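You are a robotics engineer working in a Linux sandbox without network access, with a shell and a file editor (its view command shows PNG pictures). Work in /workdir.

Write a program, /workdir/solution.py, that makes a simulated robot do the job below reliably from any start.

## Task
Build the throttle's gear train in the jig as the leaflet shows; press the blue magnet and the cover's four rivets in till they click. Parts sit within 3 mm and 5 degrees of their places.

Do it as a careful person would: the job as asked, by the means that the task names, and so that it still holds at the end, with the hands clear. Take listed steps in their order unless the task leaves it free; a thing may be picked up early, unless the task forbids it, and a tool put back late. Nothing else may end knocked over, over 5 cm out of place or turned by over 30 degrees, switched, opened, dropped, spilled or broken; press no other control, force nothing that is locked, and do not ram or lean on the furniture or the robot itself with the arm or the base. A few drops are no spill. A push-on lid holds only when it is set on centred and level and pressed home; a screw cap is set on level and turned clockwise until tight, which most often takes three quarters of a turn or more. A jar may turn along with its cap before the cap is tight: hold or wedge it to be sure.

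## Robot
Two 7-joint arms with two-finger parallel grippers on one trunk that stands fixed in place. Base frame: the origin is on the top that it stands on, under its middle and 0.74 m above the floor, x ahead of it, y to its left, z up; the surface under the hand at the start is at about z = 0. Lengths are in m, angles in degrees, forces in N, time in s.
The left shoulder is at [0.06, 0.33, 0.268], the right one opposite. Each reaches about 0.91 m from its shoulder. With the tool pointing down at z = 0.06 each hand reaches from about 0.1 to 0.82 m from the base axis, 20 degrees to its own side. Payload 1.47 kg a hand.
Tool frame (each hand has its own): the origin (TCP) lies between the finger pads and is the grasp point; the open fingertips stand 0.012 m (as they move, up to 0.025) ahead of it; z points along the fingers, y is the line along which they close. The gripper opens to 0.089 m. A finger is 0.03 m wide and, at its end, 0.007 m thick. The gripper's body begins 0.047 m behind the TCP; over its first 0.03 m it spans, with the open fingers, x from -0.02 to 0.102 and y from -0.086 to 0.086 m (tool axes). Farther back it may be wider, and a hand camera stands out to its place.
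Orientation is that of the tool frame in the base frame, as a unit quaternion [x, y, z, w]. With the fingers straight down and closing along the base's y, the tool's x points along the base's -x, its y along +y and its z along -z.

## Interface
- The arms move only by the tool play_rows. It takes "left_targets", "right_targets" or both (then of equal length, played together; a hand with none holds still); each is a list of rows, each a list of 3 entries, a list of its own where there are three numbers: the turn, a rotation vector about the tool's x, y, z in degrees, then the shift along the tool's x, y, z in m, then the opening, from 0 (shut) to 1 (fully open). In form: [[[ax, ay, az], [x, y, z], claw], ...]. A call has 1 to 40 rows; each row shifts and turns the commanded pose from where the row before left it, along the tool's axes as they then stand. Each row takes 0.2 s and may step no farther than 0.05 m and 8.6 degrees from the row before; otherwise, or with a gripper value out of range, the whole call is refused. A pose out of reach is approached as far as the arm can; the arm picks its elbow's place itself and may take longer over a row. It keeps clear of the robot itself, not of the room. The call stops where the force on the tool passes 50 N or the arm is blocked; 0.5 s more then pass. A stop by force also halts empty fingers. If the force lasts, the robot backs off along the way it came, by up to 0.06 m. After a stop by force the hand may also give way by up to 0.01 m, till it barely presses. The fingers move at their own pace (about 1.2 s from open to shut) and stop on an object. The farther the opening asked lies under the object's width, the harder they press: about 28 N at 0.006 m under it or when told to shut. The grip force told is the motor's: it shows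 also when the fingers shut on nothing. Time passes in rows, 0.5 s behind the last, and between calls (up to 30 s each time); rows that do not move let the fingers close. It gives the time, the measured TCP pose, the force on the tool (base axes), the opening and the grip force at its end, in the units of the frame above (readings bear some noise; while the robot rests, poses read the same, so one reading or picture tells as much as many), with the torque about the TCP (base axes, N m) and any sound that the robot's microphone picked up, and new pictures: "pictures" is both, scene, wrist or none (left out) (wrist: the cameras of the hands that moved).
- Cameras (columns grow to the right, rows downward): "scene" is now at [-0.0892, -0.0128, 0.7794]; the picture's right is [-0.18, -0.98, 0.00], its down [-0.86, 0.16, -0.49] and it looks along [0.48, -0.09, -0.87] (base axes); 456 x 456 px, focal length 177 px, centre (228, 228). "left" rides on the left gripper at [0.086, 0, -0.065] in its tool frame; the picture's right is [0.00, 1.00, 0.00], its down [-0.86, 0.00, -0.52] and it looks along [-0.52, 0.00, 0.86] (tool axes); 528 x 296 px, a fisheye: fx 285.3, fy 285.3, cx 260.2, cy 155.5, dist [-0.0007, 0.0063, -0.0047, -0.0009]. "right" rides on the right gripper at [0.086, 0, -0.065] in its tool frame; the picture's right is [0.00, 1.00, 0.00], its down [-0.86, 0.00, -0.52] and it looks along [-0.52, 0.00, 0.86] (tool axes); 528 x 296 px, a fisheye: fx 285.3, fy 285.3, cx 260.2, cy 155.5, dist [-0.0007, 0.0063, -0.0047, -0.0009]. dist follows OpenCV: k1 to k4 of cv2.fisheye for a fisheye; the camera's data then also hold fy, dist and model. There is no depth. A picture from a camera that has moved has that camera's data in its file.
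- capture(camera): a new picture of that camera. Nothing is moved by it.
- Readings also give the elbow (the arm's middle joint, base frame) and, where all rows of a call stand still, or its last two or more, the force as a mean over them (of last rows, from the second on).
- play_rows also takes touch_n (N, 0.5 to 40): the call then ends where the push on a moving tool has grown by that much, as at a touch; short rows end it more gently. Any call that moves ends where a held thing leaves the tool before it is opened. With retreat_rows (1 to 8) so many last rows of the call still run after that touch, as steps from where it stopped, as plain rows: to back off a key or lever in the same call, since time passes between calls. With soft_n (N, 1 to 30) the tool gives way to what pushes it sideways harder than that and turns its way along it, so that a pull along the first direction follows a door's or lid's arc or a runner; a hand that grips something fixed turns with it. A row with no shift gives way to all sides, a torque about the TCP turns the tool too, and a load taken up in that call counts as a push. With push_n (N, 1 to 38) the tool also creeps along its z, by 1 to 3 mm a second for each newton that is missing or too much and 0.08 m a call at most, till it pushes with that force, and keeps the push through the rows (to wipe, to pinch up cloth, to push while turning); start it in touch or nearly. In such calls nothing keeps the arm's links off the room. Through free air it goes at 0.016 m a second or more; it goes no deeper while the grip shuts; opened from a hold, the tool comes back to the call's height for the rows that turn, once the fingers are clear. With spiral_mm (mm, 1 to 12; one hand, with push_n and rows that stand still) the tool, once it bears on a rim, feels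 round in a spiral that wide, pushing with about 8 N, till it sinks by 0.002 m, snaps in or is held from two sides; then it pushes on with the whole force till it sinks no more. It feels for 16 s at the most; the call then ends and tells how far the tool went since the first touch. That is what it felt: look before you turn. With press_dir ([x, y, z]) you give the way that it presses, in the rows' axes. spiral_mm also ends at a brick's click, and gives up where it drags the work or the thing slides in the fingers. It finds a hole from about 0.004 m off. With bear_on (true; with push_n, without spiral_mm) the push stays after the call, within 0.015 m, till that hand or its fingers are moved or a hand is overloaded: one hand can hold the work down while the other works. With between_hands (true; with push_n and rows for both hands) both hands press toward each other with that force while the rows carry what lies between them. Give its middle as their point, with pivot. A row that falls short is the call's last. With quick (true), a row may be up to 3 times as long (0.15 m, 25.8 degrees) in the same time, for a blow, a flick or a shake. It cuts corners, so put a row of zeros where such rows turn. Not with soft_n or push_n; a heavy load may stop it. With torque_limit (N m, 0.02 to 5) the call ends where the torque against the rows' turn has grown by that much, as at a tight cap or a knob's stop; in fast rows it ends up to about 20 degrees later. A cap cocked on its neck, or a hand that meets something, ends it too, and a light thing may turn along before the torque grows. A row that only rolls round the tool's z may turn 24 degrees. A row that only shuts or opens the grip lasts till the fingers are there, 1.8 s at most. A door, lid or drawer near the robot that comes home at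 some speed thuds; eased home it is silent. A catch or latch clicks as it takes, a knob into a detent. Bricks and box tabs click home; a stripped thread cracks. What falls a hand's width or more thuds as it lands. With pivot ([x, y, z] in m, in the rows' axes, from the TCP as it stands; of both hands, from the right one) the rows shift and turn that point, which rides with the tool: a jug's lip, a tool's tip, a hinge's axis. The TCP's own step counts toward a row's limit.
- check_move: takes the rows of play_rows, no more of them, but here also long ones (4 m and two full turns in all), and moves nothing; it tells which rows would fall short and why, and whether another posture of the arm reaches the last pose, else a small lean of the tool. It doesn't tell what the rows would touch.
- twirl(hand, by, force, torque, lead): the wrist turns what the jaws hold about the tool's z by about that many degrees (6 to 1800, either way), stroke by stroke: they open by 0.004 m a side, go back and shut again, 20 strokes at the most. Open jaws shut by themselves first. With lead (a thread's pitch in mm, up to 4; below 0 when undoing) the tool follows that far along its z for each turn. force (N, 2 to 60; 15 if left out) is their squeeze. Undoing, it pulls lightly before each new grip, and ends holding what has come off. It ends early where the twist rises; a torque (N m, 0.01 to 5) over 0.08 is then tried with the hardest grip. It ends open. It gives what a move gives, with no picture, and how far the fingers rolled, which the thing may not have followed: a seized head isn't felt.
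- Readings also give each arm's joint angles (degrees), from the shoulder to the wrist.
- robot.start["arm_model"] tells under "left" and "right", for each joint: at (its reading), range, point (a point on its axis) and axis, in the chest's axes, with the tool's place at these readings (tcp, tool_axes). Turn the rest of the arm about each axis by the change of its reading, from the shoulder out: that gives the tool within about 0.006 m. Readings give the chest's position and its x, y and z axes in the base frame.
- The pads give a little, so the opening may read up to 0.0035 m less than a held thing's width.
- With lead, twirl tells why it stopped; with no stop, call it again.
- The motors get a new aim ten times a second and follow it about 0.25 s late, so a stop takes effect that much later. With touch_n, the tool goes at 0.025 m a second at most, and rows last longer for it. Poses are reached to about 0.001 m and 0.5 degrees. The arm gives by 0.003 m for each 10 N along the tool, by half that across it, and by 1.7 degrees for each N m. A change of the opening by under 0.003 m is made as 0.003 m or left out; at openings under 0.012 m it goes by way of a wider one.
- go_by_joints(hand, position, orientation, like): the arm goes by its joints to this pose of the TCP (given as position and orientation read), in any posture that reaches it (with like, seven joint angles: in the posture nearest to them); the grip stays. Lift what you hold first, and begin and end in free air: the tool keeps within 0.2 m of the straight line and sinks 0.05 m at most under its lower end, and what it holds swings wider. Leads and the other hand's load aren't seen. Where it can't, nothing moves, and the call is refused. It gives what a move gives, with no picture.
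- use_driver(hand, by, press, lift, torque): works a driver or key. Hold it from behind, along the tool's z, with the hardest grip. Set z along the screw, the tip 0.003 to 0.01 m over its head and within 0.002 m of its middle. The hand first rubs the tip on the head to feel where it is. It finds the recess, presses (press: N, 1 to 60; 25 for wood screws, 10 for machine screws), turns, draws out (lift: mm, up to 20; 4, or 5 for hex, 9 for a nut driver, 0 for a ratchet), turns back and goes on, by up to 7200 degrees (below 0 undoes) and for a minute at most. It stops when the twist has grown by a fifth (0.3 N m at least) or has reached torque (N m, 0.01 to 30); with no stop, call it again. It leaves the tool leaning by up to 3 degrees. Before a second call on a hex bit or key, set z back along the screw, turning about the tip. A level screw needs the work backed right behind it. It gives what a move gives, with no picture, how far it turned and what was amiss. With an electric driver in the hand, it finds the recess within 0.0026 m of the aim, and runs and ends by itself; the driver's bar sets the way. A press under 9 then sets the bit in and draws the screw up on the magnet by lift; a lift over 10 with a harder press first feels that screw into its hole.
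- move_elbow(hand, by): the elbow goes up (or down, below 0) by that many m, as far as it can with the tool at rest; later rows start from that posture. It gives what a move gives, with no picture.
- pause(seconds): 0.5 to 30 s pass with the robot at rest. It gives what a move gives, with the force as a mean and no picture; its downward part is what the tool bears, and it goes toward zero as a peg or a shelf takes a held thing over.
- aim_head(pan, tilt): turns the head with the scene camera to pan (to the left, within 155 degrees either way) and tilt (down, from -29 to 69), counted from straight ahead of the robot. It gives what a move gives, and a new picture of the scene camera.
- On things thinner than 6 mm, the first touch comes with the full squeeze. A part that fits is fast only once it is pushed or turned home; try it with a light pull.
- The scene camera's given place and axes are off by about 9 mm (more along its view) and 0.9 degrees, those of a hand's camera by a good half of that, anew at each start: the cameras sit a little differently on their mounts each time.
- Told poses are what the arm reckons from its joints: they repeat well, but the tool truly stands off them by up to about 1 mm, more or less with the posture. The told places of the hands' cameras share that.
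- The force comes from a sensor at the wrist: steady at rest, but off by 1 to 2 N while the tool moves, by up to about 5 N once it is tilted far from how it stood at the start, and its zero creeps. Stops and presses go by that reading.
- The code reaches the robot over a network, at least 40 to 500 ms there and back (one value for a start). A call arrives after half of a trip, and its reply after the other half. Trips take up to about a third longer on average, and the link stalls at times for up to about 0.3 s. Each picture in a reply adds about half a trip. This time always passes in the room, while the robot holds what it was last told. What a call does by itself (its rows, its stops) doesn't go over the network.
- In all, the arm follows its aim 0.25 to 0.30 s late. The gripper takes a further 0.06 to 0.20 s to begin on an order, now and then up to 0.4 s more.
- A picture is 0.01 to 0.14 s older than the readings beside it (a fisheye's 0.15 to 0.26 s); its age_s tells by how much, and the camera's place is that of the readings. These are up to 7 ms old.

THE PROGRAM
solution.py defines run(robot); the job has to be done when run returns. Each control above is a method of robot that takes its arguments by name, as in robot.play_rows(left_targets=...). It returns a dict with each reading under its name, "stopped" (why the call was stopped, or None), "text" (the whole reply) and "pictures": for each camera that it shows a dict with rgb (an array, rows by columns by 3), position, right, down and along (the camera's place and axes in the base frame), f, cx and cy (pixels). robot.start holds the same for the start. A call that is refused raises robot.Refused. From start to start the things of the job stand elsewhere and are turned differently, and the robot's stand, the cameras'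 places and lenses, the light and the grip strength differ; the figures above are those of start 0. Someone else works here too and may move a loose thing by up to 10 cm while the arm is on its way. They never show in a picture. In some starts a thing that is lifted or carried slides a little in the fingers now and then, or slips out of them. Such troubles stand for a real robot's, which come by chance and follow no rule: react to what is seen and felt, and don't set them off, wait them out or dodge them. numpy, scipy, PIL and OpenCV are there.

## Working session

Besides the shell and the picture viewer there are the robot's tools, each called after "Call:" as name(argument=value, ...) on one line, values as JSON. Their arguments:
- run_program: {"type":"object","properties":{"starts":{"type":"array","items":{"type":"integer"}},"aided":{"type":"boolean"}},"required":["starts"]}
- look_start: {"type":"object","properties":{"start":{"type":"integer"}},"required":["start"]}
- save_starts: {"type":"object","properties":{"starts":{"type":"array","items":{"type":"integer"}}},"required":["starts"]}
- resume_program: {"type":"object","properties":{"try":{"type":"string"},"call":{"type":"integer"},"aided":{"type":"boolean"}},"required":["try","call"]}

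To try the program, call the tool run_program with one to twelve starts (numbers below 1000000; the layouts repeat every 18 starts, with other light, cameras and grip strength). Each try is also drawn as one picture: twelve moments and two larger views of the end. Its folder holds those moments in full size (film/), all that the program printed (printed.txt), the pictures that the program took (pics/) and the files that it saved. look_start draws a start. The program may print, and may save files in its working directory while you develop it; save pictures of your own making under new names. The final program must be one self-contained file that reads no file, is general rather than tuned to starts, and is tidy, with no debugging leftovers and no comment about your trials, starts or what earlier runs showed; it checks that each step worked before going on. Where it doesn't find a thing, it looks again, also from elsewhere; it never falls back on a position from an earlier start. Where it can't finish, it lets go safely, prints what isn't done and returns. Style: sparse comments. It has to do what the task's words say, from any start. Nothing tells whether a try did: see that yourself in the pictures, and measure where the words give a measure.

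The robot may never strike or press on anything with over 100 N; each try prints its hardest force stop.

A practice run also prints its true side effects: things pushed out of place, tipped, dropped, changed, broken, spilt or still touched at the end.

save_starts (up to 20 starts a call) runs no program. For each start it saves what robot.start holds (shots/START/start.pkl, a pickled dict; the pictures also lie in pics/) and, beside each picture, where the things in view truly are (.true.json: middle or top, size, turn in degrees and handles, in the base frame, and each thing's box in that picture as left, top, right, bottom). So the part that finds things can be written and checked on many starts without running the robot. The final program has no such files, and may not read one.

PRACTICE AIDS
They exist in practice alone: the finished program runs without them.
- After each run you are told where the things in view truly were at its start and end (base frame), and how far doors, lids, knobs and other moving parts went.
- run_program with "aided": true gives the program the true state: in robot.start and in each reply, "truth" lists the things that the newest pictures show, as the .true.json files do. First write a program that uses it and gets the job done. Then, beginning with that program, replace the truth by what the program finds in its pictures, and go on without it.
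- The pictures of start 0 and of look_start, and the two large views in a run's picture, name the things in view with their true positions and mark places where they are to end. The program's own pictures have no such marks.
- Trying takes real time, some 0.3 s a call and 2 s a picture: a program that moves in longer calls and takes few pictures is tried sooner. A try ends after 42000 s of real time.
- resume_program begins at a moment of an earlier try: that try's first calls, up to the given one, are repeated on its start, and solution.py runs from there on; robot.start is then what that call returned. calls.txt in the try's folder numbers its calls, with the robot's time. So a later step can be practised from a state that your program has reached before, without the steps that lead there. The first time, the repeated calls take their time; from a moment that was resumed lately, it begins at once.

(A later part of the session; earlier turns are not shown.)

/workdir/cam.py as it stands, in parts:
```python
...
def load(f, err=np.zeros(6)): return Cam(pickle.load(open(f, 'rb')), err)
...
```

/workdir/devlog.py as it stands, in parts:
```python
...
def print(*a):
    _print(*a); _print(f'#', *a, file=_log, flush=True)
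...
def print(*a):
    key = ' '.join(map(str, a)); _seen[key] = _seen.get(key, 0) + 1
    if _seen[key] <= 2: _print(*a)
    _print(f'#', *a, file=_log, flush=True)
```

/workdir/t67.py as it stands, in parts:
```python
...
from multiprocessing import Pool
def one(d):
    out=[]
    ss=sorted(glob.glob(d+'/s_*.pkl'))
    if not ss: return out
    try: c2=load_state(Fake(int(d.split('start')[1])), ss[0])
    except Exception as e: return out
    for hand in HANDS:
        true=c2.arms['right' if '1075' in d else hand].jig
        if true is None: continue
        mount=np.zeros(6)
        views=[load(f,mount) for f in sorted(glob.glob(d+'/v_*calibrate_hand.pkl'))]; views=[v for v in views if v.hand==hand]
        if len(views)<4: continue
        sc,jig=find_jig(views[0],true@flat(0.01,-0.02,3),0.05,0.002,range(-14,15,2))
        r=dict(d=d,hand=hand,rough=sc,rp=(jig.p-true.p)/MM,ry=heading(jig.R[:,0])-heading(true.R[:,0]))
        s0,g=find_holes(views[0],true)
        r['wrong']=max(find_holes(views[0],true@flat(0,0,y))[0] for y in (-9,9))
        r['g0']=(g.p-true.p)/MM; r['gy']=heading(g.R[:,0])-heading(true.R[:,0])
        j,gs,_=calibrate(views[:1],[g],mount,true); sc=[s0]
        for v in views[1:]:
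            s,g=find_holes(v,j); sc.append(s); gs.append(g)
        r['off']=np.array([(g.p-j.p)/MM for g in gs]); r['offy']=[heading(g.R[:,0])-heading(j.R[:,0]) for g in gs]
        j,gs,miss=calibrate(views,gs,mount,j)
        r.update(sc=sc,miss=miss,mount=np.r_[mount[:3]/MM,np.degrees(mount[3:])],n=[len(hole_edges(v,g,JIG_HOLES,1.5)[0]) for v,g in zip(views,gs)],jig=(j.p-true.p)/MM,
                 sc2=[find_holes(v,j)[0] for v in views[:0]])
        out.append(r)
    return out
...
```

```bash
cd /workdir && export OMP_NUM_THREADS=1 OPENBLAS_NUM_THREADS=1; sed -i 's/^def one(d):/cv2.setNumThreads(1)\ndef one(d):/' t67.py; (nohup python3 t67.py > /tmp/t67.out 2>&1 &); cat src/h_handling.py
```

```text
# ---------------------------------------------------------------- taking and putting

def see_racked(axle, view, near, reach):
    """Finds the dark gap between the axle and its holder; a hole that is dark all through is empty."""
    out = ring((0, 0, 0), 1, 32)[1]
    front = out[out @ unit((view.eye - near) * [1, 1, 0]) > -0.2]
    spots = plane_grid(flat(*near[:2], z=HOLDER_TOP * MM), reach, reach, 0.25 * MM).reshape(-1, 1, 3)
    inner, gap, outer = (view.sample(view.light, spots + front * r * MM).mean(1) for r in (1.2, 3.4, 5.2))
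    score = 0.3 * inner + 0.7 * outer - gap
    k = score.argmax()
    note('racked', round(score[k], 2), round(inner[k] - outer[k], 2), versus(CELL[0], axle, flat(*spots[k, 0, :2], z=AXLE_STAND[2])))
    if score[k] > 0.12 and inner[k] > outer[k] - 0.9:
        axle.pose, axle.racked = flat(*spots[k, 0, :2], z=AXLE_STAND[2]), True
    elif axle.racked:
        axle.lose(near)


def measure(cell, part, views):
    """Fits the part to close pictures, at its place or else where it shows; gives the worse likeness and the pose."""
    spot, perch = part.pose @ part.middle, part.lowest(part.pose)
    raised = perch > 8 * MM and distance(cell.supports(), spot[None])[0] < 0.03
    score, pose = locate(cell, part, views, spot, perch=perch * raised)
    if score < 0.87:
        score, pose = max((score, pose), search(cell, part, views), key=lambda pair: pair[0])
    sightings = [Sighting(cell, view, part, pose) for view in views]
    return min([score] + [likeness([s], pose) for s in sightings if s.share > 0.4]), pose


def inspect(cell, part):
    """Measures a loose part from close by and from two sides."""
    for _ in range(4):
        if part.name == 'axle' and (part.racked or part.missing):
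            stand = cell.jig @ AXLE_STAND
            see_racked(part, cell.look_at(stand + UP * 0.014, 0.17, (31, 22, 40), without=[part]), stand, 0.011)
        find_lost(cell, part)
        if part.racked:
            return
        spot, away = part.pose @ part.middle, 0.17 if part.profile else 0.22
        views = []
        for slants in ((0, 20, 35), (40, 25, 52, 10)):
            try:
                views.append(cell.look_at(spot, away, slants, avoid=[view.eye for view in views], without=[part]))
            except Trouble as trouble:
                print(f'{part.name}: {trouble}')
        score, pose = measure(cell, part, views) if views else (0, part.pose)
        note('inspect', part.name, round(score, 2), versus(cell, part, pose))
        if score > 0.55:
            part.pose = levelled(pose) if part.profile else pose
            review(cell, views[-1])
            unsought = any(other.missing and not other.sought for other in cell.parts)
            if not unsought and norm(pose @ part.middle - spot) < 0.02:
                return
        else:
            part.lose(spot)
            part.decoys += (spot,)
    raise Trouble(f'the {part.name} could not be measured')


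def holds(arm):
    return arm.held is not None and abs(arm.width - arm.held.width) < 2.8 * MM


def check_hold(arm):
    if arm.held and not holds(arm):
        raise Trouble(f'the {arm.held.name} is not between the fingers')


def see_held(cell, arm, view):
    """Measures how far the part has slid between the pads, along a way that was down and that the camera can see."""
    part, grasp = arm.held, arm.held.grasp
    sight = unit(grasp @ part.middle - CAMERA.p)
    way = min(unit(np.array([part.down, view.tool.R.T @ -UP]) * [1, 0, 1]), key=lambda way: abs(way @ sight))
    sightings = [Sighting(cell, view, part, view.tool @ grasp, 0.016)]

    def vary(slide):
        return view.tool @ grasp.moved(way * slide * MM)

    start = max((0, 3, 6, 10), key=lambda slide: likeness(sightings, vary(slide)) - 0.003 * slide)
    pose = fit(sightings, lambda x: vary(start + x[0]), [3])
    new, score = view.tool.inv() @ pose, likeness(sightings, pose)
    note('held', view.name, part.name, round(score, 2), round(sightings[0].share, 2), np.round((new.p - grasp.p) / MM, 1), round(abs(way @ sight), 2), 'TRUE', slid(cell, arm))
    if sightings[0].share > 0.3 and score > 0.7 and abs(way @ sight) < 0.85 and norm(new.p - grasp.p) > 1.8 * MM:
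        part.grasp = new


def steep(view, point):
    """Tells whether the camera looks down enough to judge how far along the bench the point is."""
    return angle(view.eye - point, UP) < 57


def see_loose(cell, part, view):
    """Checks that the part still lies where it was measured, and measures it anew from the hand's posture."""
    sighting, rough = Sighting(cell, view, part, part.pose, 0.012), part.pose
    middle = rough @ part.middle
    pose = fit([sighting], lambda x: nudged(part, rough, *x), [1.5, 1.5, 1])
    score, shift = likeness([sighting], pose), pose @ part.middle - middle
    note('hover', part.name, round(score, 2), round(sighting.share, 2), np.round(shift / MM, 2), versus(cell, part, pose), steep(view, middle))
    if sighting.share < 0.3:
        return
    if score < 0.5:
        part.lose(middle)
        raise Trouble(f'the {part.name} is no longer where it was')
    if not steep(view, middle):
        ahead = unit((middle - view.eye) * [1, 1, 0])
        pose = rough.moved(shift - ahead * (shift @ ahead) * (abs(shift @ ahead) < 0.012))
    if score > 0.75 or norm(pose.p - rough.p) > 6 * MM:
        part.pose = pose
    if norm(part.pose @ part.middle - middle) > 6 * MM:
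        raise Trouble(f'the {part.name} has moved')


def lift(cell, arm, straight=False):
    """Lifts the hand and what it holds, aslant where something is in the way above."""
    start, sides = arm.aim, np.zeros((3, 3))
    if not straight:
        sides = np.vstack([sides[0], ring(sides[0], 0.045, 12)[0]])
        q, strain = arm.chain.solve([start.moved(side + UP * HOVER) for side in sides], [arm.joints] * len(sides), 16)
        scores = 0.02 * (np.isfinite(strain) & (cell.arm_room(arm, q) > 0)) + 2 * MM * ~sides.any(1)
        for k, side in enumerate(sides):
            shifts = np.linspace(UP * 0.01, side + UP * HOVER, 6)[1:]
            room = cell.tool_room(arm, [start.moved(shift) for shift in shifts])
            scores[k] += 2 * min(room.min(), 4 * MM) + min(room[-1], 8 * MM)
        sides = sides[np.argsort(-scores)[:3]]
    for side in sides:
        if side.any():
            note('aslant', np.round(side / MM))
            arm.line(start.moved(UP * 0.01), 0.005, touch_n=10)
        if not arm.line(start.moved(side + UP * HOVER), 0.005, touch_n=10)['stopped']:
            return
        check_hold(arm)
        arm.line(start.moved(UP * 0.003), 0.005, touch_n=6)
    raise Trouble('the hand is caught under something')


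def take(cell, part, plan):
    arm, grip, pick = plan.pick.arm, plan.grip, plan.pick
    part.failures += ((arm.hand, grip.name),)
    if abs(arm.width - pick.opening) > 2 * MM:
        arm.grip(pick.opening)
    cell.travel(arm, pick.posture)
    if part.racked:
        see_racked(part, cell.look(arm), part.pose.p, 0.005)
        if part.missing:
            raise Trouble('the axle is no longer in its holder')
    else:
        see_loose(cell, part, cell.look(arm))
    source = part.pose @ flat(0, 0, plan.spin)
    tool = source @ grip.tool
    arm.settle(tool.moved(pick.way * 0.035), MM)
    thin = grip.width < 0.01
    low = thin and abs(source.axis[2]) < 0.45
    tool = tool.moved(UP * 0.002 * low)
    if arm.line(tool, 0.004, touch_n=6)['stopped']:
        raise Trouble('the fingers met something')
    arm.settle(tool, 0.4 * MM if thin else 0.9 * MM, 2)
    if low:  # so thin a part is only held with the fingertips right down on the bench
        arm.line(arm.aim.moved(-UP * 0.007), 0.001, touch_n=3)
    arm.grip(max(0.0, grip.width - 8 * MM))
    grasp = arm.pose.inv() @ source
    part.grasp = Pose(grasp.p * [1, 0, 1] + grip.tool.inv().p * [0, 1, 0], grip.tool.R.T)
    arm.held, part.pose, part.width, part.down = part, None, grip.width, tool.R.T @ -UP
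    check_hold(arm)
    see_gripped(cell, arm)
    lift(cell, arm, part.racked)
    part.racked = False
    check_hold(arm)
    part.failures = part.failures[:-1]


def see_gripped(cell, arm):
    """Measures where along the pads the part lies; one that is far off is left where it is."""
    part, view = arm.held, cell.look(arm)
    believed = view.tool @ part.grasp
    along = unit(np.cross(view.tool.R[:, 1], UP))
    sightings = [Sighting(cell, view, part, believed, 0.018)]
    start = max(range(-15, 16, 3), key=lambda x: likeness(sightings, believed.moved(along * x * MM)) - 0.003 * abs(x))
    pose = fit(sightings, lambda x: believed.moved(along * (start + x[0]) * MM), [30])
    off, score = (pose.p - believed.p) @ along, likeness(sightings, pose)
    note('gripped', view.name, part.name, round(score, 2), round(sightings[0].share, 2), np.round(view.tool.R.T @ along * off / MM, 1), 'TRUE', slid(cell, arm))
    if part.name != 'axle' and score > 0.7 and abs(off) > 2.5 * MM and steep(view, believed @ part.middle):
        part.grasp = view.tool.inv() @ pose
        if abs(off) > 5 * MM:
            let_go(arm, wider(part.width, 4))
            raise Trouble(f'the {part.name} was not gripped as meant')


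def see_jig(cell, arm, view):
    """The jig's pose as this picture has it, which cancels the arm's own error in this posture."""
    fitted = [part for part in cell.parts if part.fitted]
    screens = [solid for part in fitted for solid in part.prisms()]
    screens += placed(view.tool, [(frame, size + mm(2, 2, 2, 0)) for frame, size in finger_prisms(view.width)])
    if arm.held:
        screens += placed(view.tool @ arm.held.grasp, arm.held.shape)
    holes = JIG_HOLES[:6 - min(len(fitted), 2)]

    def vary(x):
        return arm.jig @ flat(x[0] * MM, x[1] * MM, x[3], x[2] * MM)

    def residuals(x):
        return np.r_[((view.project(vary(x) @ points) - uv) * normal).sum(1) * 0.6, x / [2, 2, 0.7, 0.4]]

    x = np.zeros(4)
    for reach in (5, 2):
        points, uv, normal = hole_edges(view, vary(x), holes, reach, lambda p: ~hidden(screens, view.eye, p))
        if len(points) < 20:
            return arm.jig
        x = least_squares(residuals, x, loss='soft_l1', f_scale=0.3).x
    note('jig', len(points), np.round(x, 2), round(float(np.median(np.abs(residuals(x)))) / 0.6, 2))
    return vary(x)


def seats(cell, part, jig):
    """The poses in which the part may be let go in the jig, and the height of the way down to them."""
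    spots, entry, release, _ = SEATS[part.name]
    taken = [other.seat for other in cell.parts if other.name == part.name and other.fitted]
    return ([(jig @ Pose(mm(*spot, release)) @ flat(0, 0, spin), 0) for spot in spots if spot not in taken
             for spin in (SPINS if part.profile else [0])], (entry - release + 14) * MM)


def carry(cell, arm, targets, rise):
    """Brings the held part over the best of the targets; gives that target and the opening for letting go."""
    part = arm.held
    found = put_stations(cell, part, part.grasp.inv(), part.width, targets, rise, [arm], least=-1.5 * MM)
    if not found:
        raise Trouble(f'the {part.name} cannot be put down in this grip')
    cell.travel(arm, found[0].posture)
    check_hold(arm)
    return targets[found[0].index][0], found[0].opening


def let_go(arm, opening):
    part = arm.held
    part.pose, part.grasp, arm.held = arm.pose @ part.grasp, None, None
    arm.grip(opening)


def insert(cell, arm):
    """Lowers the held part into its place in the jig, feeling for the way in where it bears on a rim."""
    part = arm.held
    _, entry, release, home = SEATS[part.name]
    seat, opening = carry(cell, arm, *seats(cell, part, arm.jig))
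    seat = arm.jig.inv() @ seat

    def tool_at(height):
        return jig @ seat.moved(mm(0, 0, height - release)) @ part.grasp.inv()

    def foot():
        return (jig.inv() @ (arm.pose @ part.grasp.p))[2] / MM

    for _ in range(2):
        view = cell.look(arm)
        jig = see_jig(cell, arm, view) if part.name != 'rivet' else arm.jig
        see_held(cell, arm, view)
        arm.settle(tool_at(entry + 12))
        if part.name != 'axle' and not arm.line(tool_at(entry + 4), 0.004, touch_n=4)['stopped']:
            arm.settle(tool_at(entry + 4))
        clicks = cell.clicks
        arm.line(tool_at(release if release > home + 1 else home - 6), 0.0015, touch_n=4)
        note('down', part.name, np.round((jig.inv() @ (arm.pose @ part.grasp.p) - seat.p) / MM, 1))
        for _ in range(2):
            check_hold(arm)
            before = foot()
            if before > release + 2:
                arm.play([arm.row()] * 3, push_n=8, spiral_mm=5, press_dir=(arm.pose.R.T @ -UP).tolist())
                arm.aim = arm.pose
                note('spiral', part.name, np.round((jig.inv() @ (arm.pose @ part.grasp.p) - seat.p) / MM, 1))
            if entry - 5 > before > foot() - 1 > before - 2:
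                break
        cell.look(arm); note('in', 'TRUE', slid(cell, arm))
        check_hold(arm)
        if foot() < max(release + 2.5, entry - 5):
            break
        arm.line(arm.aim.moved(UP * (entry + 14 - foot()) * MM), 0.005)
    else:
        raise Trouble(f'the {part.name} did not go in')
    let_go(arm, opening)
    set_in(arm, part, jig, seat)
    part.clicked = cell.clicks > clicks
    lift(cell, arm, straight=True)
    see_seated(cell, part, cell.look(arm))


def set_in(arm, part, jig, seat):
    """Takes the part to be in that seat, which is then checked by touch."""
    spots, _, release, home = SEATS[part.name]
    part.seat = min(spots, key=lambda spot: norm(mm(*spot) - seat.p[:2]))
    part.pose = jig @ seat.moved(mm(0, 0, home - release))
    part.hand, part.fitted, part.clicked = arm.hand, True, False


def see_seated(cell, part, view):
    """Checks in the picture that the part stands in its place, if it shows against the jig."""
    sighting = Sighting(cell, view, part, part.pose, 0.014)
    score = max(likeness([sighting], part.pose.moved(UP * high * MM)) for high in range(-2, 15, 2))
    note('seated', part.name, round(score, 2), round(sighting.share, 2), truth_in_jig(cell, part.name))
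    if sighting.share > 0.5 and score < 0.45:
        part.lose(part.pose @ part.middle)
        raise Trouble(f'the {part.name} is not to be seen in its place')


def lay(cell, arm, targets):
    """Puts the held part down on the bench."""
    part = arm.held
    target, opening = carry(cell, arm, targets, HOVER)
    see_held(cell, arm, cell.look(arm))
    tool = target @ part.grasp.inv()
    arm.settle(tool.moved(UP * 0.015), MM)
    arm.line(tool.moved(-UP * 0.002), 0.002, touch_n=4)
    let_go(arm, opening)
    lift(cell, arm, straight=True)


def plan_roll(cell, part):
    """How to roll a lying part away from what it lies against: (station, the hand's stroke, the part's shift)."""
    z0, z1, radius, _ = max(part.profile, key=lambda section: (section[2], section[1] - section[0]))
    centre, across = part.pose @ mm(0, 0, (z0 + z1) / 2), unit(np.cross(UP, part.pose.axis))
    around = cell.solids([part]) + cell.bases()
    side = max(across, -across, key=lambda way: distance(around, centre + way * mm(5, 10, 20, 30)[:, None]).sum())
    level, corners = np.cross(UP, side), oblong(0, 0, tip_reach(0) / MM, 15, 6.5)
    options = []
    for skew, slope, lean, yaw in product((-25, 0, 25), (-20, -10, 0, 15), range(-45, 46, 15), range(0, 360, 90)):
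        tilt = turn(level, slope)
        edge, normal = tilt @ turn(UP, skew) @ side, tilt @ UP
        R = tilt @ turn(UP, skew) @ turn(side, lean) @ tool_axes(heading(side) + yaw)
        tips, half = corners @ R.T, 5 if yaw % 180 else 13
        middle = tips[tips @ normal < (tips @ normal).min() + 1e-5].mean(0)
        for behind in (-8, -3, 2):
            roll = min(behind + half, 8 if skew else 14) * MM
            touch = centre + normal * radius * MM + level * roll * (edge @ level) / 2
            if roll > 3 * MM:
                cost = (lean / 50) ** 2 + (slope / 20) ** 2 + abs(skew) / 50 + (0.014 - roll) * 300
                tool = Pose(touch - edge * behind * MM - middle, R)
                options.append((cost, tool, roll * (side + tilt @ side), roll * side))
    room = cell.hand_room([tool.moved(stroke) for _, tool, stroke, _ in options], 0.0, [part])
    options = [option for option, gap in zip(options, room) if gap > 2 * MM]
    found = stations(cell, part, [option[1] for option in options], [option[0] for option in options],
                     0.0, [0.0], HOVER, cell.arms.values(), aslant=True)
    return found and (found[0], *options[found[0].index][2:])


def roll_clear(cell, part):
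    """Rolls a lying part into the open under the shut fingertips."""
    found = part.profile and abs(part.pose.axis[2]) < 0.45 and plan_roll(cell, part)
    if not found:
        return False
    station, stroke, shift = found
    arm, tool = station.arm, station.tool
    note('roll', part.name, arm.hand, np.round(stroke / MM), np.round(tool.axis, 2))
    arm.grip(0)
    cell.travel(arm, station.posture)
    arm.settle(tool.moved(station.way * 0.012), MM)
    if arm.line(tool.moved(-station.way * 0.006), 0.0015, touch_n=3)['stopped']:
        arm.line(arm.aim.moved(stroke), 0.002, push_n=4, press_dir=(arm.pose.R.T @ -UP).tolist())
        part.pose = part.pose.moved(shift)
    arm.aim = arm.pose
    arm.line(arm.aim.moved(UP * 0.005), 0.0004)
    lift(cell, arm)
    return True


def press(cell, part):
    """Feels that the part is down in its place; a snap fit is pushed on, harder step by step till it clicks."""
    width, level = mm(*FACES.get(part.name, (0, part.height)))
    top = part.pose @ np.r_[part.middle[:2], level] + cell.jig.R @ mm(2.2 * np.sign(part.seat[0]), 0, 0)
    tools = [Pose(top + UP * (tip_reach(width) + MM), tool_axes(heading(cell.jig.R[:, 0]) + yaw)) for yaw in SPINS]
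    found = stations(cell, part, tools, np.zeros(len(tools)), width, [width], 0.04, cell.arms.values(), least=0.5 * MM)
    if not found:
        raise Trouble(f'the {part.name} cannot be reached to press it')
    station = min(found, key=lambda station: station.cost + 2 * (station.arm.hand != part.hand))
    arm, tool = station.arm, station.tool

    def high():
        return (arm.pose.p - tool.p)[2] + MM

    arm.grip(width)
    cell.travel(arm, station.posture)
    if not arm.line(tool.moved(UP * 0.018), 0.005, touch_n=4)['stopped']:
        arm.settle(tool.moved(UP * 0.018), MM)
    rest, clicks = arm.force, cell.clicks
    arm.line(tool.moved(-UP * 0.006), 0.0015, touch_n=4)
    note('press touch', part.name, np.round((arm.pose.p - tool.p) / MM + UP, 1))
    there, hardest = -3 * MM < high() < 12 * MM, 44 if part.name in SNAPS and not part.clicked else 10
    for _ in range(20 if there and (part.name in SNAPS or high() > 1.5 * MM) else 0):
        push = arm.force - rest
        if cell.clicks > clicks or push[2] > hardest or norm(arm.force) > 46:
            break
        if arm.line(arm.aim.moved(MM * (push * [0.3, 0.3, 0] - 2.5 * UP)))['stopped']:
            break
    proud = high()
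    note('press end', np.round((arm.pose.p - tool.p) / MM + UP, 1), arm.force - rest, cell.clicks - clicks)
    arm.line(tool.moved(UP * 0.04), 0.01)
    cell.look(arm); note('pressed', truth_in_jig(cell, part.name))
    part.clicked |= cell.clicks > clicks
    if proud < -3 * MM:
        part.lose(top)
        raise Trouble(f'the {part.name} is not in its place')
    if proud > 2.5 * MM and not part.clicked:
        part.pose, part.fitted = part.pose.moved(UP * proud), False
        raise Trouble(f'the {part.name} stands too high')
    if part.name in SNAPS and not part.clicked:
        raise Trouble(f'the {part.name} did not click')
```

```bash
cd /workdir && grep -h "# spiral" runs/03[5-9]*/log.txt runs/04*/log.txt | sed 's/[][]/ /g' | awk '{d=sqrt($4*$4+$5*$5); if (d>2.0) print $3, $4,$5,$6, d}' | sort | head -50; grep -c "# spiral" runs/04[2-7]*/log.txt | awk -F: '{s+=$2} END {print s, NR}'; grep -n "SEATS =" -A8 src/*.py
```

```text
axle 0.2 2.3 -0.2 2.30868
axle 0.7 2.4 3.3 2.5
axle 1.2 2.3 -1. 2.59422
axle 1.6 -2.6 7.7 3.05287
axle 1.9 2. -0.6 2.75862
axle 3.6 -7.5 6.5 8.31925
axle 5.2 0.7 6.1 5.2469
cover -1.8 -1.1 1.1 2.1095
gear -1.1 -1.9 -0.9 2.19545
gear -1.7 2.3 -0.2 2.86007
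gear 1.9 -1.1 1.1 2.19545
idler -1.7 -1.1 -1. 2.02485
magnet -1.9 2.8 2.3 3.38378
magnet -2.1 2.7 2.6 3.42053
motor -0.5 2.5 -0.3 2.54951
motor -0.6 -2.5 20.4 2.57099
motor -1.5 -5. -1. 5.22015
motor 0.1 -2.1 -0.3 2.10238
motor 0.1 2.7 27.3 2.70185
motor 0.2 -2.6 39.7 2.60768
motor 0.4 -2.5 -1. 2.5318
rivet -1.4 1.7 -3. 2.20227
rivet -1.8 3.3 -7.5 3.75899
rivet -2. 1. -5.9 2.23607
rivet -2.1 -0.2 -7.7 2.1095
rivet 0.2 2.6 -5.3 2.60768
rivet 0.4 -2.3 -4.8 2.33452
rivet 3.9 -1.8 -2.2 4.29535
107 30
src/d_parts.py:29:SEATS = {'motor': ([(0, MOTOR_Y)], FLOOR, 44, 42), 'axle': ([(0, AXLE_Y)], BOSS_TOP, 72, 72),
src/d_parts.py-30-         'spring': ([(0, 0)], SHAFT_TOP, 78, 78), 'gear': ([(0, 0)], SHAFT_TOP, 90, 90),
src/d_parts.py-31-         'magnet': ([(0, 0)], SHAFT_TOP, 107, 106), 'idler': ([(0, AXLE_Y)], 118, 86, 86),
src/d_parts.py-32-         'cover': ([(0, 0)], 119, 78, 78), 'rivet': (POSTS, 103.5, 97.5, 89)}
src/d_parts.py-33-SNAPS = ('magnet', 'rivet')
src/d_parts.py-34-# Where something stands out of a fitted part's middle: the opening that clears it and the height of the face to feel.
src/d_parts.py-35-FACES = {'spring': (25.5, 12), 'gear': (26, 6.3), 'idler': (21, 18), 'cover': (46, 46.4)}
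src/d_parts.py-36-LEAFLET_SLOPE = Pose(mm(-94, 0, 0), turn([0, 1, 0], 29.3))
src/d_parts.py-37-LEAFLET = placed(LEAFLET_SLOPE, [prism(38, y, 0, 303, 40, 43) for y in range(-172, 173, 86)])
```

```bash
cd /workdir && cat src/d_parts.py src/g_grips.py
```

```text
# ---------------------------------------------------------------- the loose parts

# Round parts from the foot up, as they stand when fitted: (z0, z1, radius, colour) in mm.
PROFILES = {
    'motor': [(0, 2, 14.5, 'grey'), (2, 7, 14.5, 'black'), (7, 50, 14.5, 'grey'), (50, 64, 5.5, 'brass')],
    'axle': [(0, 46, 3, 'grey')],
    'spring': [(0, 12, 15.3, 'brass')],
    'gear': [(0, 7.5, 28, 'orange'), (7.5, 16, 9.7, 'orange')],
    'magnet': [(0, 13, 9.8, 'blue')],
    'idler': [(0, 12, 6.9, 'ivory'), (12, 18, 20, 'ivory'), (18, 27, 7.2, 'ivory')],
    'rivet': [(0, 16, 2.9, 'red'), (16, 26, 7, 'red')],
}
BORES = {'spring': (12.9, 12.9), 'gear': (4, 4), 'magnet': (4, 6.5), 'idler': (2.2, 2.2)}
# How far the teeth show beyond each section's body.
TEETH = {'idler': (1.5, 1.7, -0.3)}
# Tilts at which a round part can lie on the bench, the usual one first.
RESTS = {'motor': (0, 90, 180), 'axle': (90, 0), 'spring': (0, 90), 'gear': (0, 180, 155), 'magnet': (0, 180, 90),
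         'idler': (0, 42, 180, 147), 'rivet': (90, 76, 110, 180)}
PLAIN = ('white', 'ivory', 'grey', 'black')
EAR_TOP, COVER_TOP, PLUG_TOP, PLUG_Y = 25.5, 47, 69, 26
COVER = (egg(0, COVER_TOP, 36, 27) + [prism(0, PLUG_Y, COVER_TOP, PLUG_TOP, 9.5, 17)]
         + [prism(0, y, 22, EAR_TOP, abs(x), 0, 8.2) for x, y in POSTS[:2]])
HOLDER = [prism(40, 312.6, 0, 20, 25, 50), prism(40, 312.6, 0, 3, 25, 67),
          prism(40, 254, 3, 6, r=4), prism(40, 371, 3, 6, r=4)]
RACK = [prism(-80, -202, 0, 20, 20, 78), prism(-80, -202, 0, 3, 20, 94),
        prism(-80, -115, 3, 6, r=4), prism(-80, -289, 3, 6, r=4)]
AXLE_STAND, HOLDER_TOP = mm(40, 348, 6), 20
# Where each part goes, and the height of its foot as it first meets the jig, as it is let go and when it is home.
SEATS = {'motor': ([(0, MOTOR_Y)], FLOOR, 44, 42), 'axle': ([(0, AXLE_Y)], BOSS_TOP, 72, 72),
         'spring': ([(0, 0)], SHAFT_TOP, 78, 78), 'gear': ([(0, 0)], SHAFT_TOP, 90, 90),
         'magnet': ([(0, 0)], SHAFT_TOP, 107, 106), 'idler': ([(0, AXLE_Y)], 118, 86, 86),
         'cover': ([(0, 0)], 119, 78, 78), 'rivet': (POSTS, 103.5, 97.5, 89)}
SNAPS = ('magnet', 'rivet')
# Where something stands out of a fitted part's middle: the opening that clears it and the height of the face to feel.
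FACES = {'spring': (25.5, 12), 'gear': (26, 6.3), 'idler': (21, 18), 'cover': (46, 46.4)}
LEAFLET_SLOPE = Pose(mm(-94, 0, 0), turn([0, 1, 0], 29.3))
LEAFLET = placed(LEAFLET_SLOPE, [prism(38, y, 0, 303, 40, 43) for y in range(-172, 173, 86)])
BENCH = (-400, 400, -600, 670)


def circle(x, y, z, r, n=20):
    return ring(mm(x, y, z), r * MM / np.cos(np.pi / n) ** 0.6, n)[0]


def oblong(x, y, z, hx, hy):
    return mm(*[(x + i * hx, y + j * hy, z) for i in (-1, 1) for j in (-1, 1)])


class Part:
    """A part of round profile; its frame lies in the middle of its foot."""

    pose = grasp = last_seen = seat = hand = width = down = None
    fitted = racked = clicked = sought = False
    failures = decoys = ()
    relaid = searches = 0

    def __init__(self, name):
        self.name, self.profile = name, PROFILES[name]
        self.height = self.profile[-1][1]
        self.middle = mm(0, 0, self.height / 2)
        self.colours = list(dict.fromkeys(section[3] for section in reversed(self.profile)))
        self.shape = [prism(0, 0, z0, z1, r=r) for z0, z1, r, _ in self.profile]
        self.rims = [(circle(0, 0, z0, r + teeth), circle(0, 0, z1, r + teeth))
                     for (z0, z1, r, _), teeth in zip(self.profile, TEETH.get(name, (0,) * 4))]

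    @property
    def missing(self):
        return self.pose is None and self.grasp is None

    def lose(self, near):
        self.pose = self.grasp = None
        self.fitted = self.racked = self.sought = False
        self.last_seen = near

    def prisms(self):
        return placed(self.pose, self.shape)

    def outline(self):
        return np.vstack([rim for pair in self.rims for rim in pair])

    def lowest(self, pose):
        sine = np.hypot(*pose.axis[:2])
        return pose.p[2] + MM * min(z * pose.axis[2] - r * sine for z0, z1, r, _ in self.profile for z in (z0, z1))

    def rests(self):
        poses = [Pose(R=turn(UP, yaw) @ turn([0, 1, 0], tilt)) for tilt in RESTS[self.name]
                 for yaw in (range(0, 360, 24) if tilt % 180 else [0])]
        return [pose.moved(-UP * self.lowest(pose)) for pose in poses]

    def usual(self, pose):
        return abs(angle(pose.axis, UP) - RESTS[self.name][0]) < 3

    def faces(self, eye, up):
        """Convex patches (points, colour, amount) as seen from the eye, the hindmost first."""
        level, out = eye[2] / MM, []
        outward, sight = unit(self.rims[0][0] * [1, 1, 0]), unit(eye - self.middle)
        lit = (outward @ sight > 0) & ((2 * (outward @ sight)[:, None] * outward - sight) @ up > -0.25)
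        for (z0, z1, _, colour), rims in sorted(zip(self.profile, self.rims),
                                                key=lambda s: -abs(level - (s[0][0] + s[0][1]) / 2)):
            out.append((np.vstack(rims), colour, {'grey': 0.35, 'ivory': 0.75}.get(colour, 1)))
            if colour in PLAIN and lit.sum() > 1:
                out.append((np.vstack([rim[lit] for rim in rims]), colour, 1))
            if not z0 < level < z1:
                out.append((rims[int(level > z0)], colour, 1))
        if self.name in BORES and not 0 < level < self.height:
            ends = [circle(0, 0, z, r) for z, r in zip((0, self.height), BORES[self.name])]
            out.append((np.vstack(ends), 'through', 0) if self.name == 'spring' else (ends[int(level > 0)], None, 0))
        return out


class Cover(Part):
    """Its frame lies over the shaft, level with its lower edge."""

    def __init__(self):
        self.name, self.profile, self.colours = 'cover', None, ['black', 'white']
        self.height, self.middle, self.shape = PLUG_TOP, mm(0, PLUG_Y, 30), COVER
        self.rims = [np.vstack([circle(0, y, z, r, 32) for z in (0, COVER_TOP) for y, r in ((0, 36), (MOTOR_Y, 27))]),
                     np.vstack([oblong(0, PLUG_Y, z, 9.5, 17) for z in (COVER_TOP, PLUG_TOP)])]
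        self.ears = [np.vstack([circle(f * x, y, z, 8.2, 14) for f in (0.6, 1) for z in (22, EAR_TOP)])
                     for x, y in POSTS]

    def outline(self):
        return np.vstack([self.rims[0][::2], self.rims[1]] + [ear[28::2] for ear in self.ears])

    def lowest(self, pose):
        return (pose @ self.outline())[:, 2].min()

    def rests(self):
        return [flat(0, 0, yaw) for yaw in range(0, 360, 15)]

    def usual(self, pose):
        return True

    def faces(self, eye, up):
        holes = [np.vstack([circle(x, y, z, 3.6, 12) for z in (22, EAR_TOP)]) for x, y in POSTS]
        return ([(ear, 'black', 1) for ear in self.ears] + [(hole, 'through', 0) for hole in holes]
                + [(self.rims[0], 'black', 1), (oblong(0, -13.9, COVER_TOP, 9.5, 14.4), 'white', 0.85),
                   (self.rims[1], 'black', 1)])


# ---------------------------------------------------------------- choosing a grip

# Sections of a part's profile that the fingers may hold, with a cost for each.
HOLDS = {'motor': {2: 0}, 'axle': {0: 0}, 'spring': {0: 0}, 'gear': {1: 0, 0: 6}, 'magnet': {0: 0},
         'idler': {2: 0, 1: 6, 0: 6}, 'rivet': {1: 0, 0: 6}}
# Tilts at which a part may be put down to be taken anew, the best first.
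LAYS = {'motor': (0, 90), 'axle': (90,), 'spring': (0,), 'gear': (0, 25, 45, 60, 75), 'magnet': (0, 90, 105),
        'idler': (0, 42, 60, 75), 'rivet': (90, 120), 'cover': (0,)}
SPINS = range(0, 360, 15)
HOVER = 0.045


class Grip:
    """The tool's pose in the part's frame, and the turns about the part's axis at which to try it."""

    def __init__(self, tool, width, cost, spins):
        self.tool, self.width, self.cost, self.spins = tool, width, cost, spins
        self.name = (round(width / MM), round(angle(tool.axis, -UP) / 15))


def levelled(pose):
    """The same pose of a round part, spun so that its y is level."""
    y = unit(np.cross(UP, pose.axis)) if abs(pose.axis[2]) < 0.9999 else pose.R[:, 1]
    return Pose(pose.p, np.array([np.cross(y, pose.axis), y, pose.axis]).T)


def side_grip(part, section, pitch, pose):
    """The best place for the pads on a section, clear of the part's wider sections and the bench."""
    z0, z1, radius, _ = part.profile[section]
    R, width = tool_axes(0, pitch), 2 * radius * MM
    depths, brim = ((4, 7), 0.3) if radius > 5 else ((1.4, 4, 7), 0.8)
    z, across, depth = (v.ravel() for v in np.meshgrid(np.arange(z0 + 1, z1, 0.5), np.arange(-13, 13.1), depths))
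    tips = (np.outer(z, UP) - np.outer(across, R[:, 0]) + np.outer(depth, R[:, 2]))
    line = np.outer(np.arange(z0 + 0.25, z1, 0.5), UP)
    touch = []
    for error in np.array([-1, 1]) * (0.5 + 0.8 * abs(pose.axis[2])):
        on_pad = (line + [error, 0, 0] - tips[:, None]) @ R
        inside = (np.abs(on_pad[..., 0]) < 14.5) & (on_pad[..., 2] < -brim) & (on_pad[..., 2] > -30)
        touch.append(0.5 * inside.sum(1))
    touch = np.minimum(*touch)
    edge = np.array([(x, y * radius, -back) for x in np.linspace(-15, 15, 11) for y in (-1, 1) for back in (0, 8, 20)])
    points = (tips[:, None] + edge @ R.T) * MM
    broader = [solid for solid, other in zip(part.shape, part.profile) if other[2] > radius + 1]
    room = np.minimum(distance(broader, points), (pose @ points)[..., 2] - max(0, part.lowest(pose))).min(1)
    want = min(z1 - z0 - 1, 21 if part.name == 'axle' and abs(pose.axis[2]) > 0.9 else 9)
    score = np.minimum(touch, want) + 0.12 * points[..., 2].min(1) / MM - 0.02 * np.abs(across)
    score += 0.6 * np.minimum(room / MM, 2)
    score[(room < 0.9 * MM) | (touch < min(0.45 * want, 4))] = -np.inf
    best = score.argmax()
    if np.isfinite(score[best]):
        return Pose(tips[best] * MM - R[:, 2] * tip_reach(width), R), width, 4 * max(0, 1 - touch[best] / want)


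def rough_grips(part, lying):
    """Grips askew across the whole of a lying part, which are good enough to move it."""
    points, out = lying @ part.outline(), []
    for yaw in heading(lying.axis) + np.array([-130, -110, -90, -70, -50, 50, 70, 90, 110, 130]):
        ahead, closing = turn(UP, yaw).T[:2]
        across = points @ closing
        ends = np.array([points[np.abs(across - end) < 0.3 * MM].mean(0) for end in (across.min(), across.max())])
        width, middle = np.ptp(across), ends.mean(0)
        skew = angle(ends[1] - ends[0], closing)
        for pitch in range(-60, 46, 15) if skew < 27 and width < 0.075 else ():
            R = tool_axes(yaw, pitch)
            height = max(part.lowest(lying) + 1.7 * MM, middle[2] - 9 * MM) + 15 * MM * abs(R[2, 0])
            tips = middle + UP * (height - middle[2]) + np.outer(np.arange(-20, 21) * MM, ahead)
            on_pad = (ends - tips[:, None]) @ R
            margin = np.minimum(15 * MM - np.abs(on_pad[..., 0]), -on_pad[..., 2]).min(1)
            good = np.flatnonzero(margin > min(3 * MM, margin.max() - 0.1 * MM))
            for k in {good[0], good[-1]} if margin.max() > 1.4 * MM else ():
                tool = lying.inv() @ Pose(tips[k] - R[:, 2] * tip_reach(width), R)
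                out.append(Grip(tool, width, 12 + (pitch / 50) ** 2 + skew / 10 - margin[k] / (3 * MM), [0]))
    return out


def grips(part, lying):
    """The ways to hold the part when it lies like that, the best first."""
    out = []
    if not part.profile:
        for yaw, width, cost in ((0, 34, 0.7), (90, 19, 0), (180, 34, 0.7), (270, 19, 0)):
            for pitch in (0, -15, 15, -30, 30):
                R = tool_axes(yaw, pitch)
                tool = Pose(mm(0, PLUG_Y, 51.5 + abs(pitch) / 4) - R[:, 2] * tip_reach(width * MM), R)
                out.append(Grip(tool, width * MM, cost + abs(pitch) / 9, [0]))
        return sorted(out, key=lambda grip: grip.cost)
    upright = abs(lying.axis[2]) > 0.985
    for section, cost in HOLDS[part.name].items():
        for pitch in range(-165, 181, 15):
            for side in (0,) if upright else (0, 180):
                pose = lying @ flat(0, 0, side)
                slant = angle(pose.R @ tool_axes(0, pitch)[:, 2], -UP)
                found = side_grip(part, section, pitch, pose) if slant < 78 else None
                if found:
                    spins = SPINS if upright else [side + k for k in (0, -10, 10, -20, 20, -45, 45, -70, 70)]
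                    awkward = (slant / 50) ** 2 + (min(abs(pitch), 90) / 50) ** 2 + 1.2 * (pitch != 0)
                    out.append(Grip(*found[:2], cost + found[2] + awkward, spins))
    if abs(lying.axis[2]) < 0.45:
        out += rough_grips(part, lying)
    return sorted(out, key=lambda grip: grip.cost)


def wider(width, margin):
    return min(max(width + 2 * margin * MM, 0.013), FULL_OPEN)


class Station:
    """A tool pose with the arm, the way and the posture from which to come down to it."""

    def __init__(self, cost, index, arm, tool, way, posture, opening):
        self.cost, self.index, self.arm, self.tool = cost, index, arm, tool
        self.way, self.posture, self.opening = way, posture, opening


def stations(cell, part, tools, costs, width, openings, rise, arms, aslant=False, least=MM):
    """For each arm the best of these tool poses that it can come down to, from above or along the fingers."""
    tries = [(k, UP) for k, tool in enumerate(tools) if tool.axis[2] < 0.05]
    tries += [(k, unit(0.2 * UP - tools[k].axis)) for k, _ in tries if aslant and tools[k].axis[2] > -0.94]
    options = []
    for n, opening in enumerate(openings):
        room = np.full(len(tries), 0.02)
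        for f, size in ((0, opening), (0, width + MM), (0.3, opening), (0.6, opening), (1, opening)):
            free = np.flatnonzero(room > least)
            if len(free):
                poses = [tools[tries[i][0]].moved(tries[i][1] * f * rise) for i in free]
                room[free] = np.minimum(room[free], cell.hand_room(poses, size, [part]))
        for (k, way), gap in zip(tries, room):
            if gap > least:
                tight = 0.6 * n + 3 * max(0, 1 - gap / (5 * MM)) ** 2
                slanted = 4 * (tools[k].axis[2] > -0.2) + 0.5 * (way is not UP)
                options.append((costs[k] + tight + slanted, k, way, opening))
        tries = [option for option, gap in zip(tries, room) if gap < 3 * MM]
    best = []
    for arm in arms if options else ():
        ranked = cell.ranked(arm, [tools[option[1]] for option in options], [option[0] for option in options])[:16]
        if ranked:
            hovers = [tools[options[i][1]].moved(options[i][2] * rise) for _, i, _ in ranked]
            high, strain = arm.chain.solve(hovers, [q for _, _, q in ranked], 16)
            room = cell.arm_room(arm, high, cell.parking(cell.other(arm)))
            total = np.where(room > 0, [cost for cost, _, _ in ranked] + 0.3 * strain, np.inf)
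            if np.isfinite(total.min()):
                _, k, way, opening = options[ranked[total.argmin()][1]]
                best.append(Station(total.min(), k, arm, tools[k], way, high[total.argmin()], opening))
    return sorted(best, key=lambda station: station.cost)


def put_stations(cell, part, tool, width, targets, rise, arms, least=MM):
    return stations(cell, part, [pose @ tool for pose, _ in targets], [cost for _, cost in targets],
                    width, [wider(width, 2.5)], rise, arms, least=least)


class Plan:
    def __init__(self, cost, grip, source, spin, pick):
        self.cost, self.grip, self.source, self.spin, self.pick = cost, grip, source, spin, pick


def plan_move(cell, part, sources, targets, rise, most=np.inf):
    """The best arm and grip to bring the part from a source to a target; both are (pose, cost)."""
    best = None
    for grip in grips(part, sources[0][0]):
        if grip.cost > min(best.cost - 0.8 if best else np.inf, most):
            break
        options = [(pose, spin, cost) for pose, cost in sources for spin in grip.spins[:max(1, 24 // len(sources))]]
        tools = [pose @ flat(0, 0, spin) @ grip.tool for pose, spin, _ in options]
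        costs = [cost + 8 * tool.R[2, 1] ** 2 + (tool.R[2, 0] < -0.3) * 0.4
                 for tool, (_, _, cost) in zip(tools, options)]
        picks = {pick.arm: pick for pick in stations(
            cell, part, tools, costs, grip.width, [wider(grip.width, 6), wider(grip.width, 2.5)], HOVER,
            cell.arms.values(), aslant=len(sources) == 1 and not part.racked)}
        for put in put_stations(cell, part, grip.tool, grip.width, targets, rise, picks) if picks else ():
            pick = picks[put.arm]
            cost = grip.cost + pick.cost + put.cost + 2 * part.failures.count((put.arm.hand, grip.name))
            if best is None or cost < best.cost:
                best = Plan(cost, grip, *options[pick.index][:2], pick)
    return best


def free_spots(cell, part, count):
    """Spots of the bench with room for the part, with costs that favour much room and the middle."""
    spots = plane_grid(flat(0.33, 0, 0, 0.005), 0.18, 0.45, 0.03).reshape(-1, 3)
    spots = spots[[on_bench(cell, spot) for spot in spots]]
    room = np.minimum(*[distance(cell.solids([part]) + cell.bases(), spots + UP * z, reach=0.2) for z in (0, 0.06)])
    room -= np.linalg.norm(part.outline() - part.middle, axis=1).max()
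    costs = 3 * np.maximum(0, 1 - room / 0.07) ** 2 + 100 * (room < 0.012) + (spots[:, 1] / 0.3) ** 2
    costs += (np.maximum(0, 0.22 - spots[:, 0]) / 0.08) ** 2
    out = []
    while len(out) < count and costs.min() < 100:
        out.append((spots[costs.argmin()], costs.min()))
        costs = costs + 100 * (np.linalg.norm(spots - out[-1][0], axis=1) < 0.07)
    return out


def on_spot(part, R, spot):
    pose = Pose(R=R)
    return pose.moved((spot - pose @ part.middle) * [1, 1, 0] - UP * part.lowest(pose))


def free_places(cell, part, tilt):
    turns = [levelled(Pose(R=turn(UP, yaw) @ turn([0, 1, 0], tilt))).R for yaw in range(0, 360, 30)]
    return [(on_spot(part, R, spot), cost) for spot, cost in free_spots(cell, part, 7) for R in turns]
```

```bash
cd /workdir && cat ed.py; for i in $(seq 56); do [ -f /tmp/cal.pkl ] && break; sleep 10; done; ls -la /tmp/cal.pkl; cat /tmp/t67.out; pgrep -f t67.py
```

```text
def sub(f, a, b):
    f='/workdir/src/'+f if '/' not in f else f
    s=open(f).read(); assert s.count(a)==1, (f, a, s.count(a)); open(f,'w').write(s.replace(a,b))
def between(f, a, b, new):
    """replace from marker a up to (not including) marker b"""
    f='/workdir/src/'+f if '/' not in f else f
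    s=open(f).read(); assert s.count(a)==1, (f, a, s.count(a)); i=s.index(a); j=s.index(b, i+1) if b else len(s)
    open(f,'w').write(s[:i]+new+s[j:])
-rw-r--r-- 1 agent agent 114975 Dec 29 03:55 /tmp/cal.pkl
83
```

```bash
cd /workdir && python3 - <<'E'
import pickle, numpy as np
np.set_printoptions(precision=2,suppress=True,linewidth=160)
R=pickle.load(open('/tmp/cal.pkl','rb')); print(len(R))
P=lambda n,v: print(n, np.percentile(np.array(v,float),[0,1,5,50,95,99,100],axis=0).T)
P('rough score',[r['rough'] for r in R]); P('rough pos',[np.hypot(*r['rp'][:2]) for r in R]); P('rough yaw',[r['ry'] for r in R])
P('wrong',[r['wrong'] for r in R]); P('score0',[r['sc'][0] for r in R]); P('scores',sum([r['sc'][1:] for r in R],[]))
P('n',sum([r['n'] for r in R],[])); P('miss',[r['miss'] for r in R]); P('mount',[r['mount'] for r in R])
P('g0',[r['g0'] for r in R]); P('gy',[r['gy'] for r in R]); P('off',np.vstack([r['off'] for r in R])); P('offy',sum([r['offy'] for r in R],[]))
P('jig',[r['jig'] for r in R]); P('nviews',[len(r['n']) for r in R])
for r in R:
    if min(r['sc'])<0.9 or min(r['n'])<130: print(r['d'],r['hand'],np.array(r['sc']),r['n'],round(r['miss'],2))
E
```

```text
154
rough score [1.5  1.52 1.58 1.76 1.88 1.91 1.93]
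rough pos [ 1.06  1.06  1.17  4.65  8.9  10.23 13.13]
rough yaw [-3. -3. -3. -1.  1.  1.  1.]
wrong [0.43 0.45 0.48 0.58 0.68 0.7  0.71]
score0 [1.14 1.16 1.34 1.62 1.89 1.95 1.97]
scores [0.92 1.08 1.22 1.49 1.76 1.86 1.97]
n [146.   153.13 160.   168.   168.   168.   168.  ]
miss [0.18 0.19 0.2  0.24 0.42 0.47 0.48]
mount [[ -6.94  -6.15  -3.9    0.75   4.34   5.59   6.61]
 [ -7.48  -6.93  -5.89   0.04   5.86   7.15   7.54]
 [-15.2  -14.01  -9.51  -0.49  10.69  14.05  15.88]
 [ -0.66  -0.62  -0.51  -0.04   0.48   0.66   0.76]
 [ -0.8   -0.64  -0.5    0.07   0.5    0.77   0.91]
 [ -0.94  -0.84  -0.6   -0.02   0.59   0.7    0.77]]
g0 [[ -8.4   -7.33  -5.59   0.     5.6    7.7    8.34]
 [ -7.7   -6.64  -5.49   0.     5.16   7.01   8.4 ]
 [-15.   -15.   -10.     0.    10.    15.    15.  ]]
gy [-1. -1.  0.  0.  0.  1.  1.]
off [[-17.47 -12.55  -8.59  -0.     7.71  11.9   16.1 ]
 [-15.4   -9.72  -6.99   0.     8.97  12.61  16.8 ]
 [ -5.    -5.    -5.     0.     5.     5.     5.  ]]
offy [-1. -1. -0.  0.  0.  0.  1.]
jig [[-0.06 -0.06 -0.04 -0.    0.03  0.07  0.72]
 [-0.06 -0.04 -0.02 -0.    0.02  0.07  1.01]
 [ 0.    0.    0.    0.    0.    0.    0.  ]]
nviews [5. 5. 5. 7. 7. 7. 7.]
```

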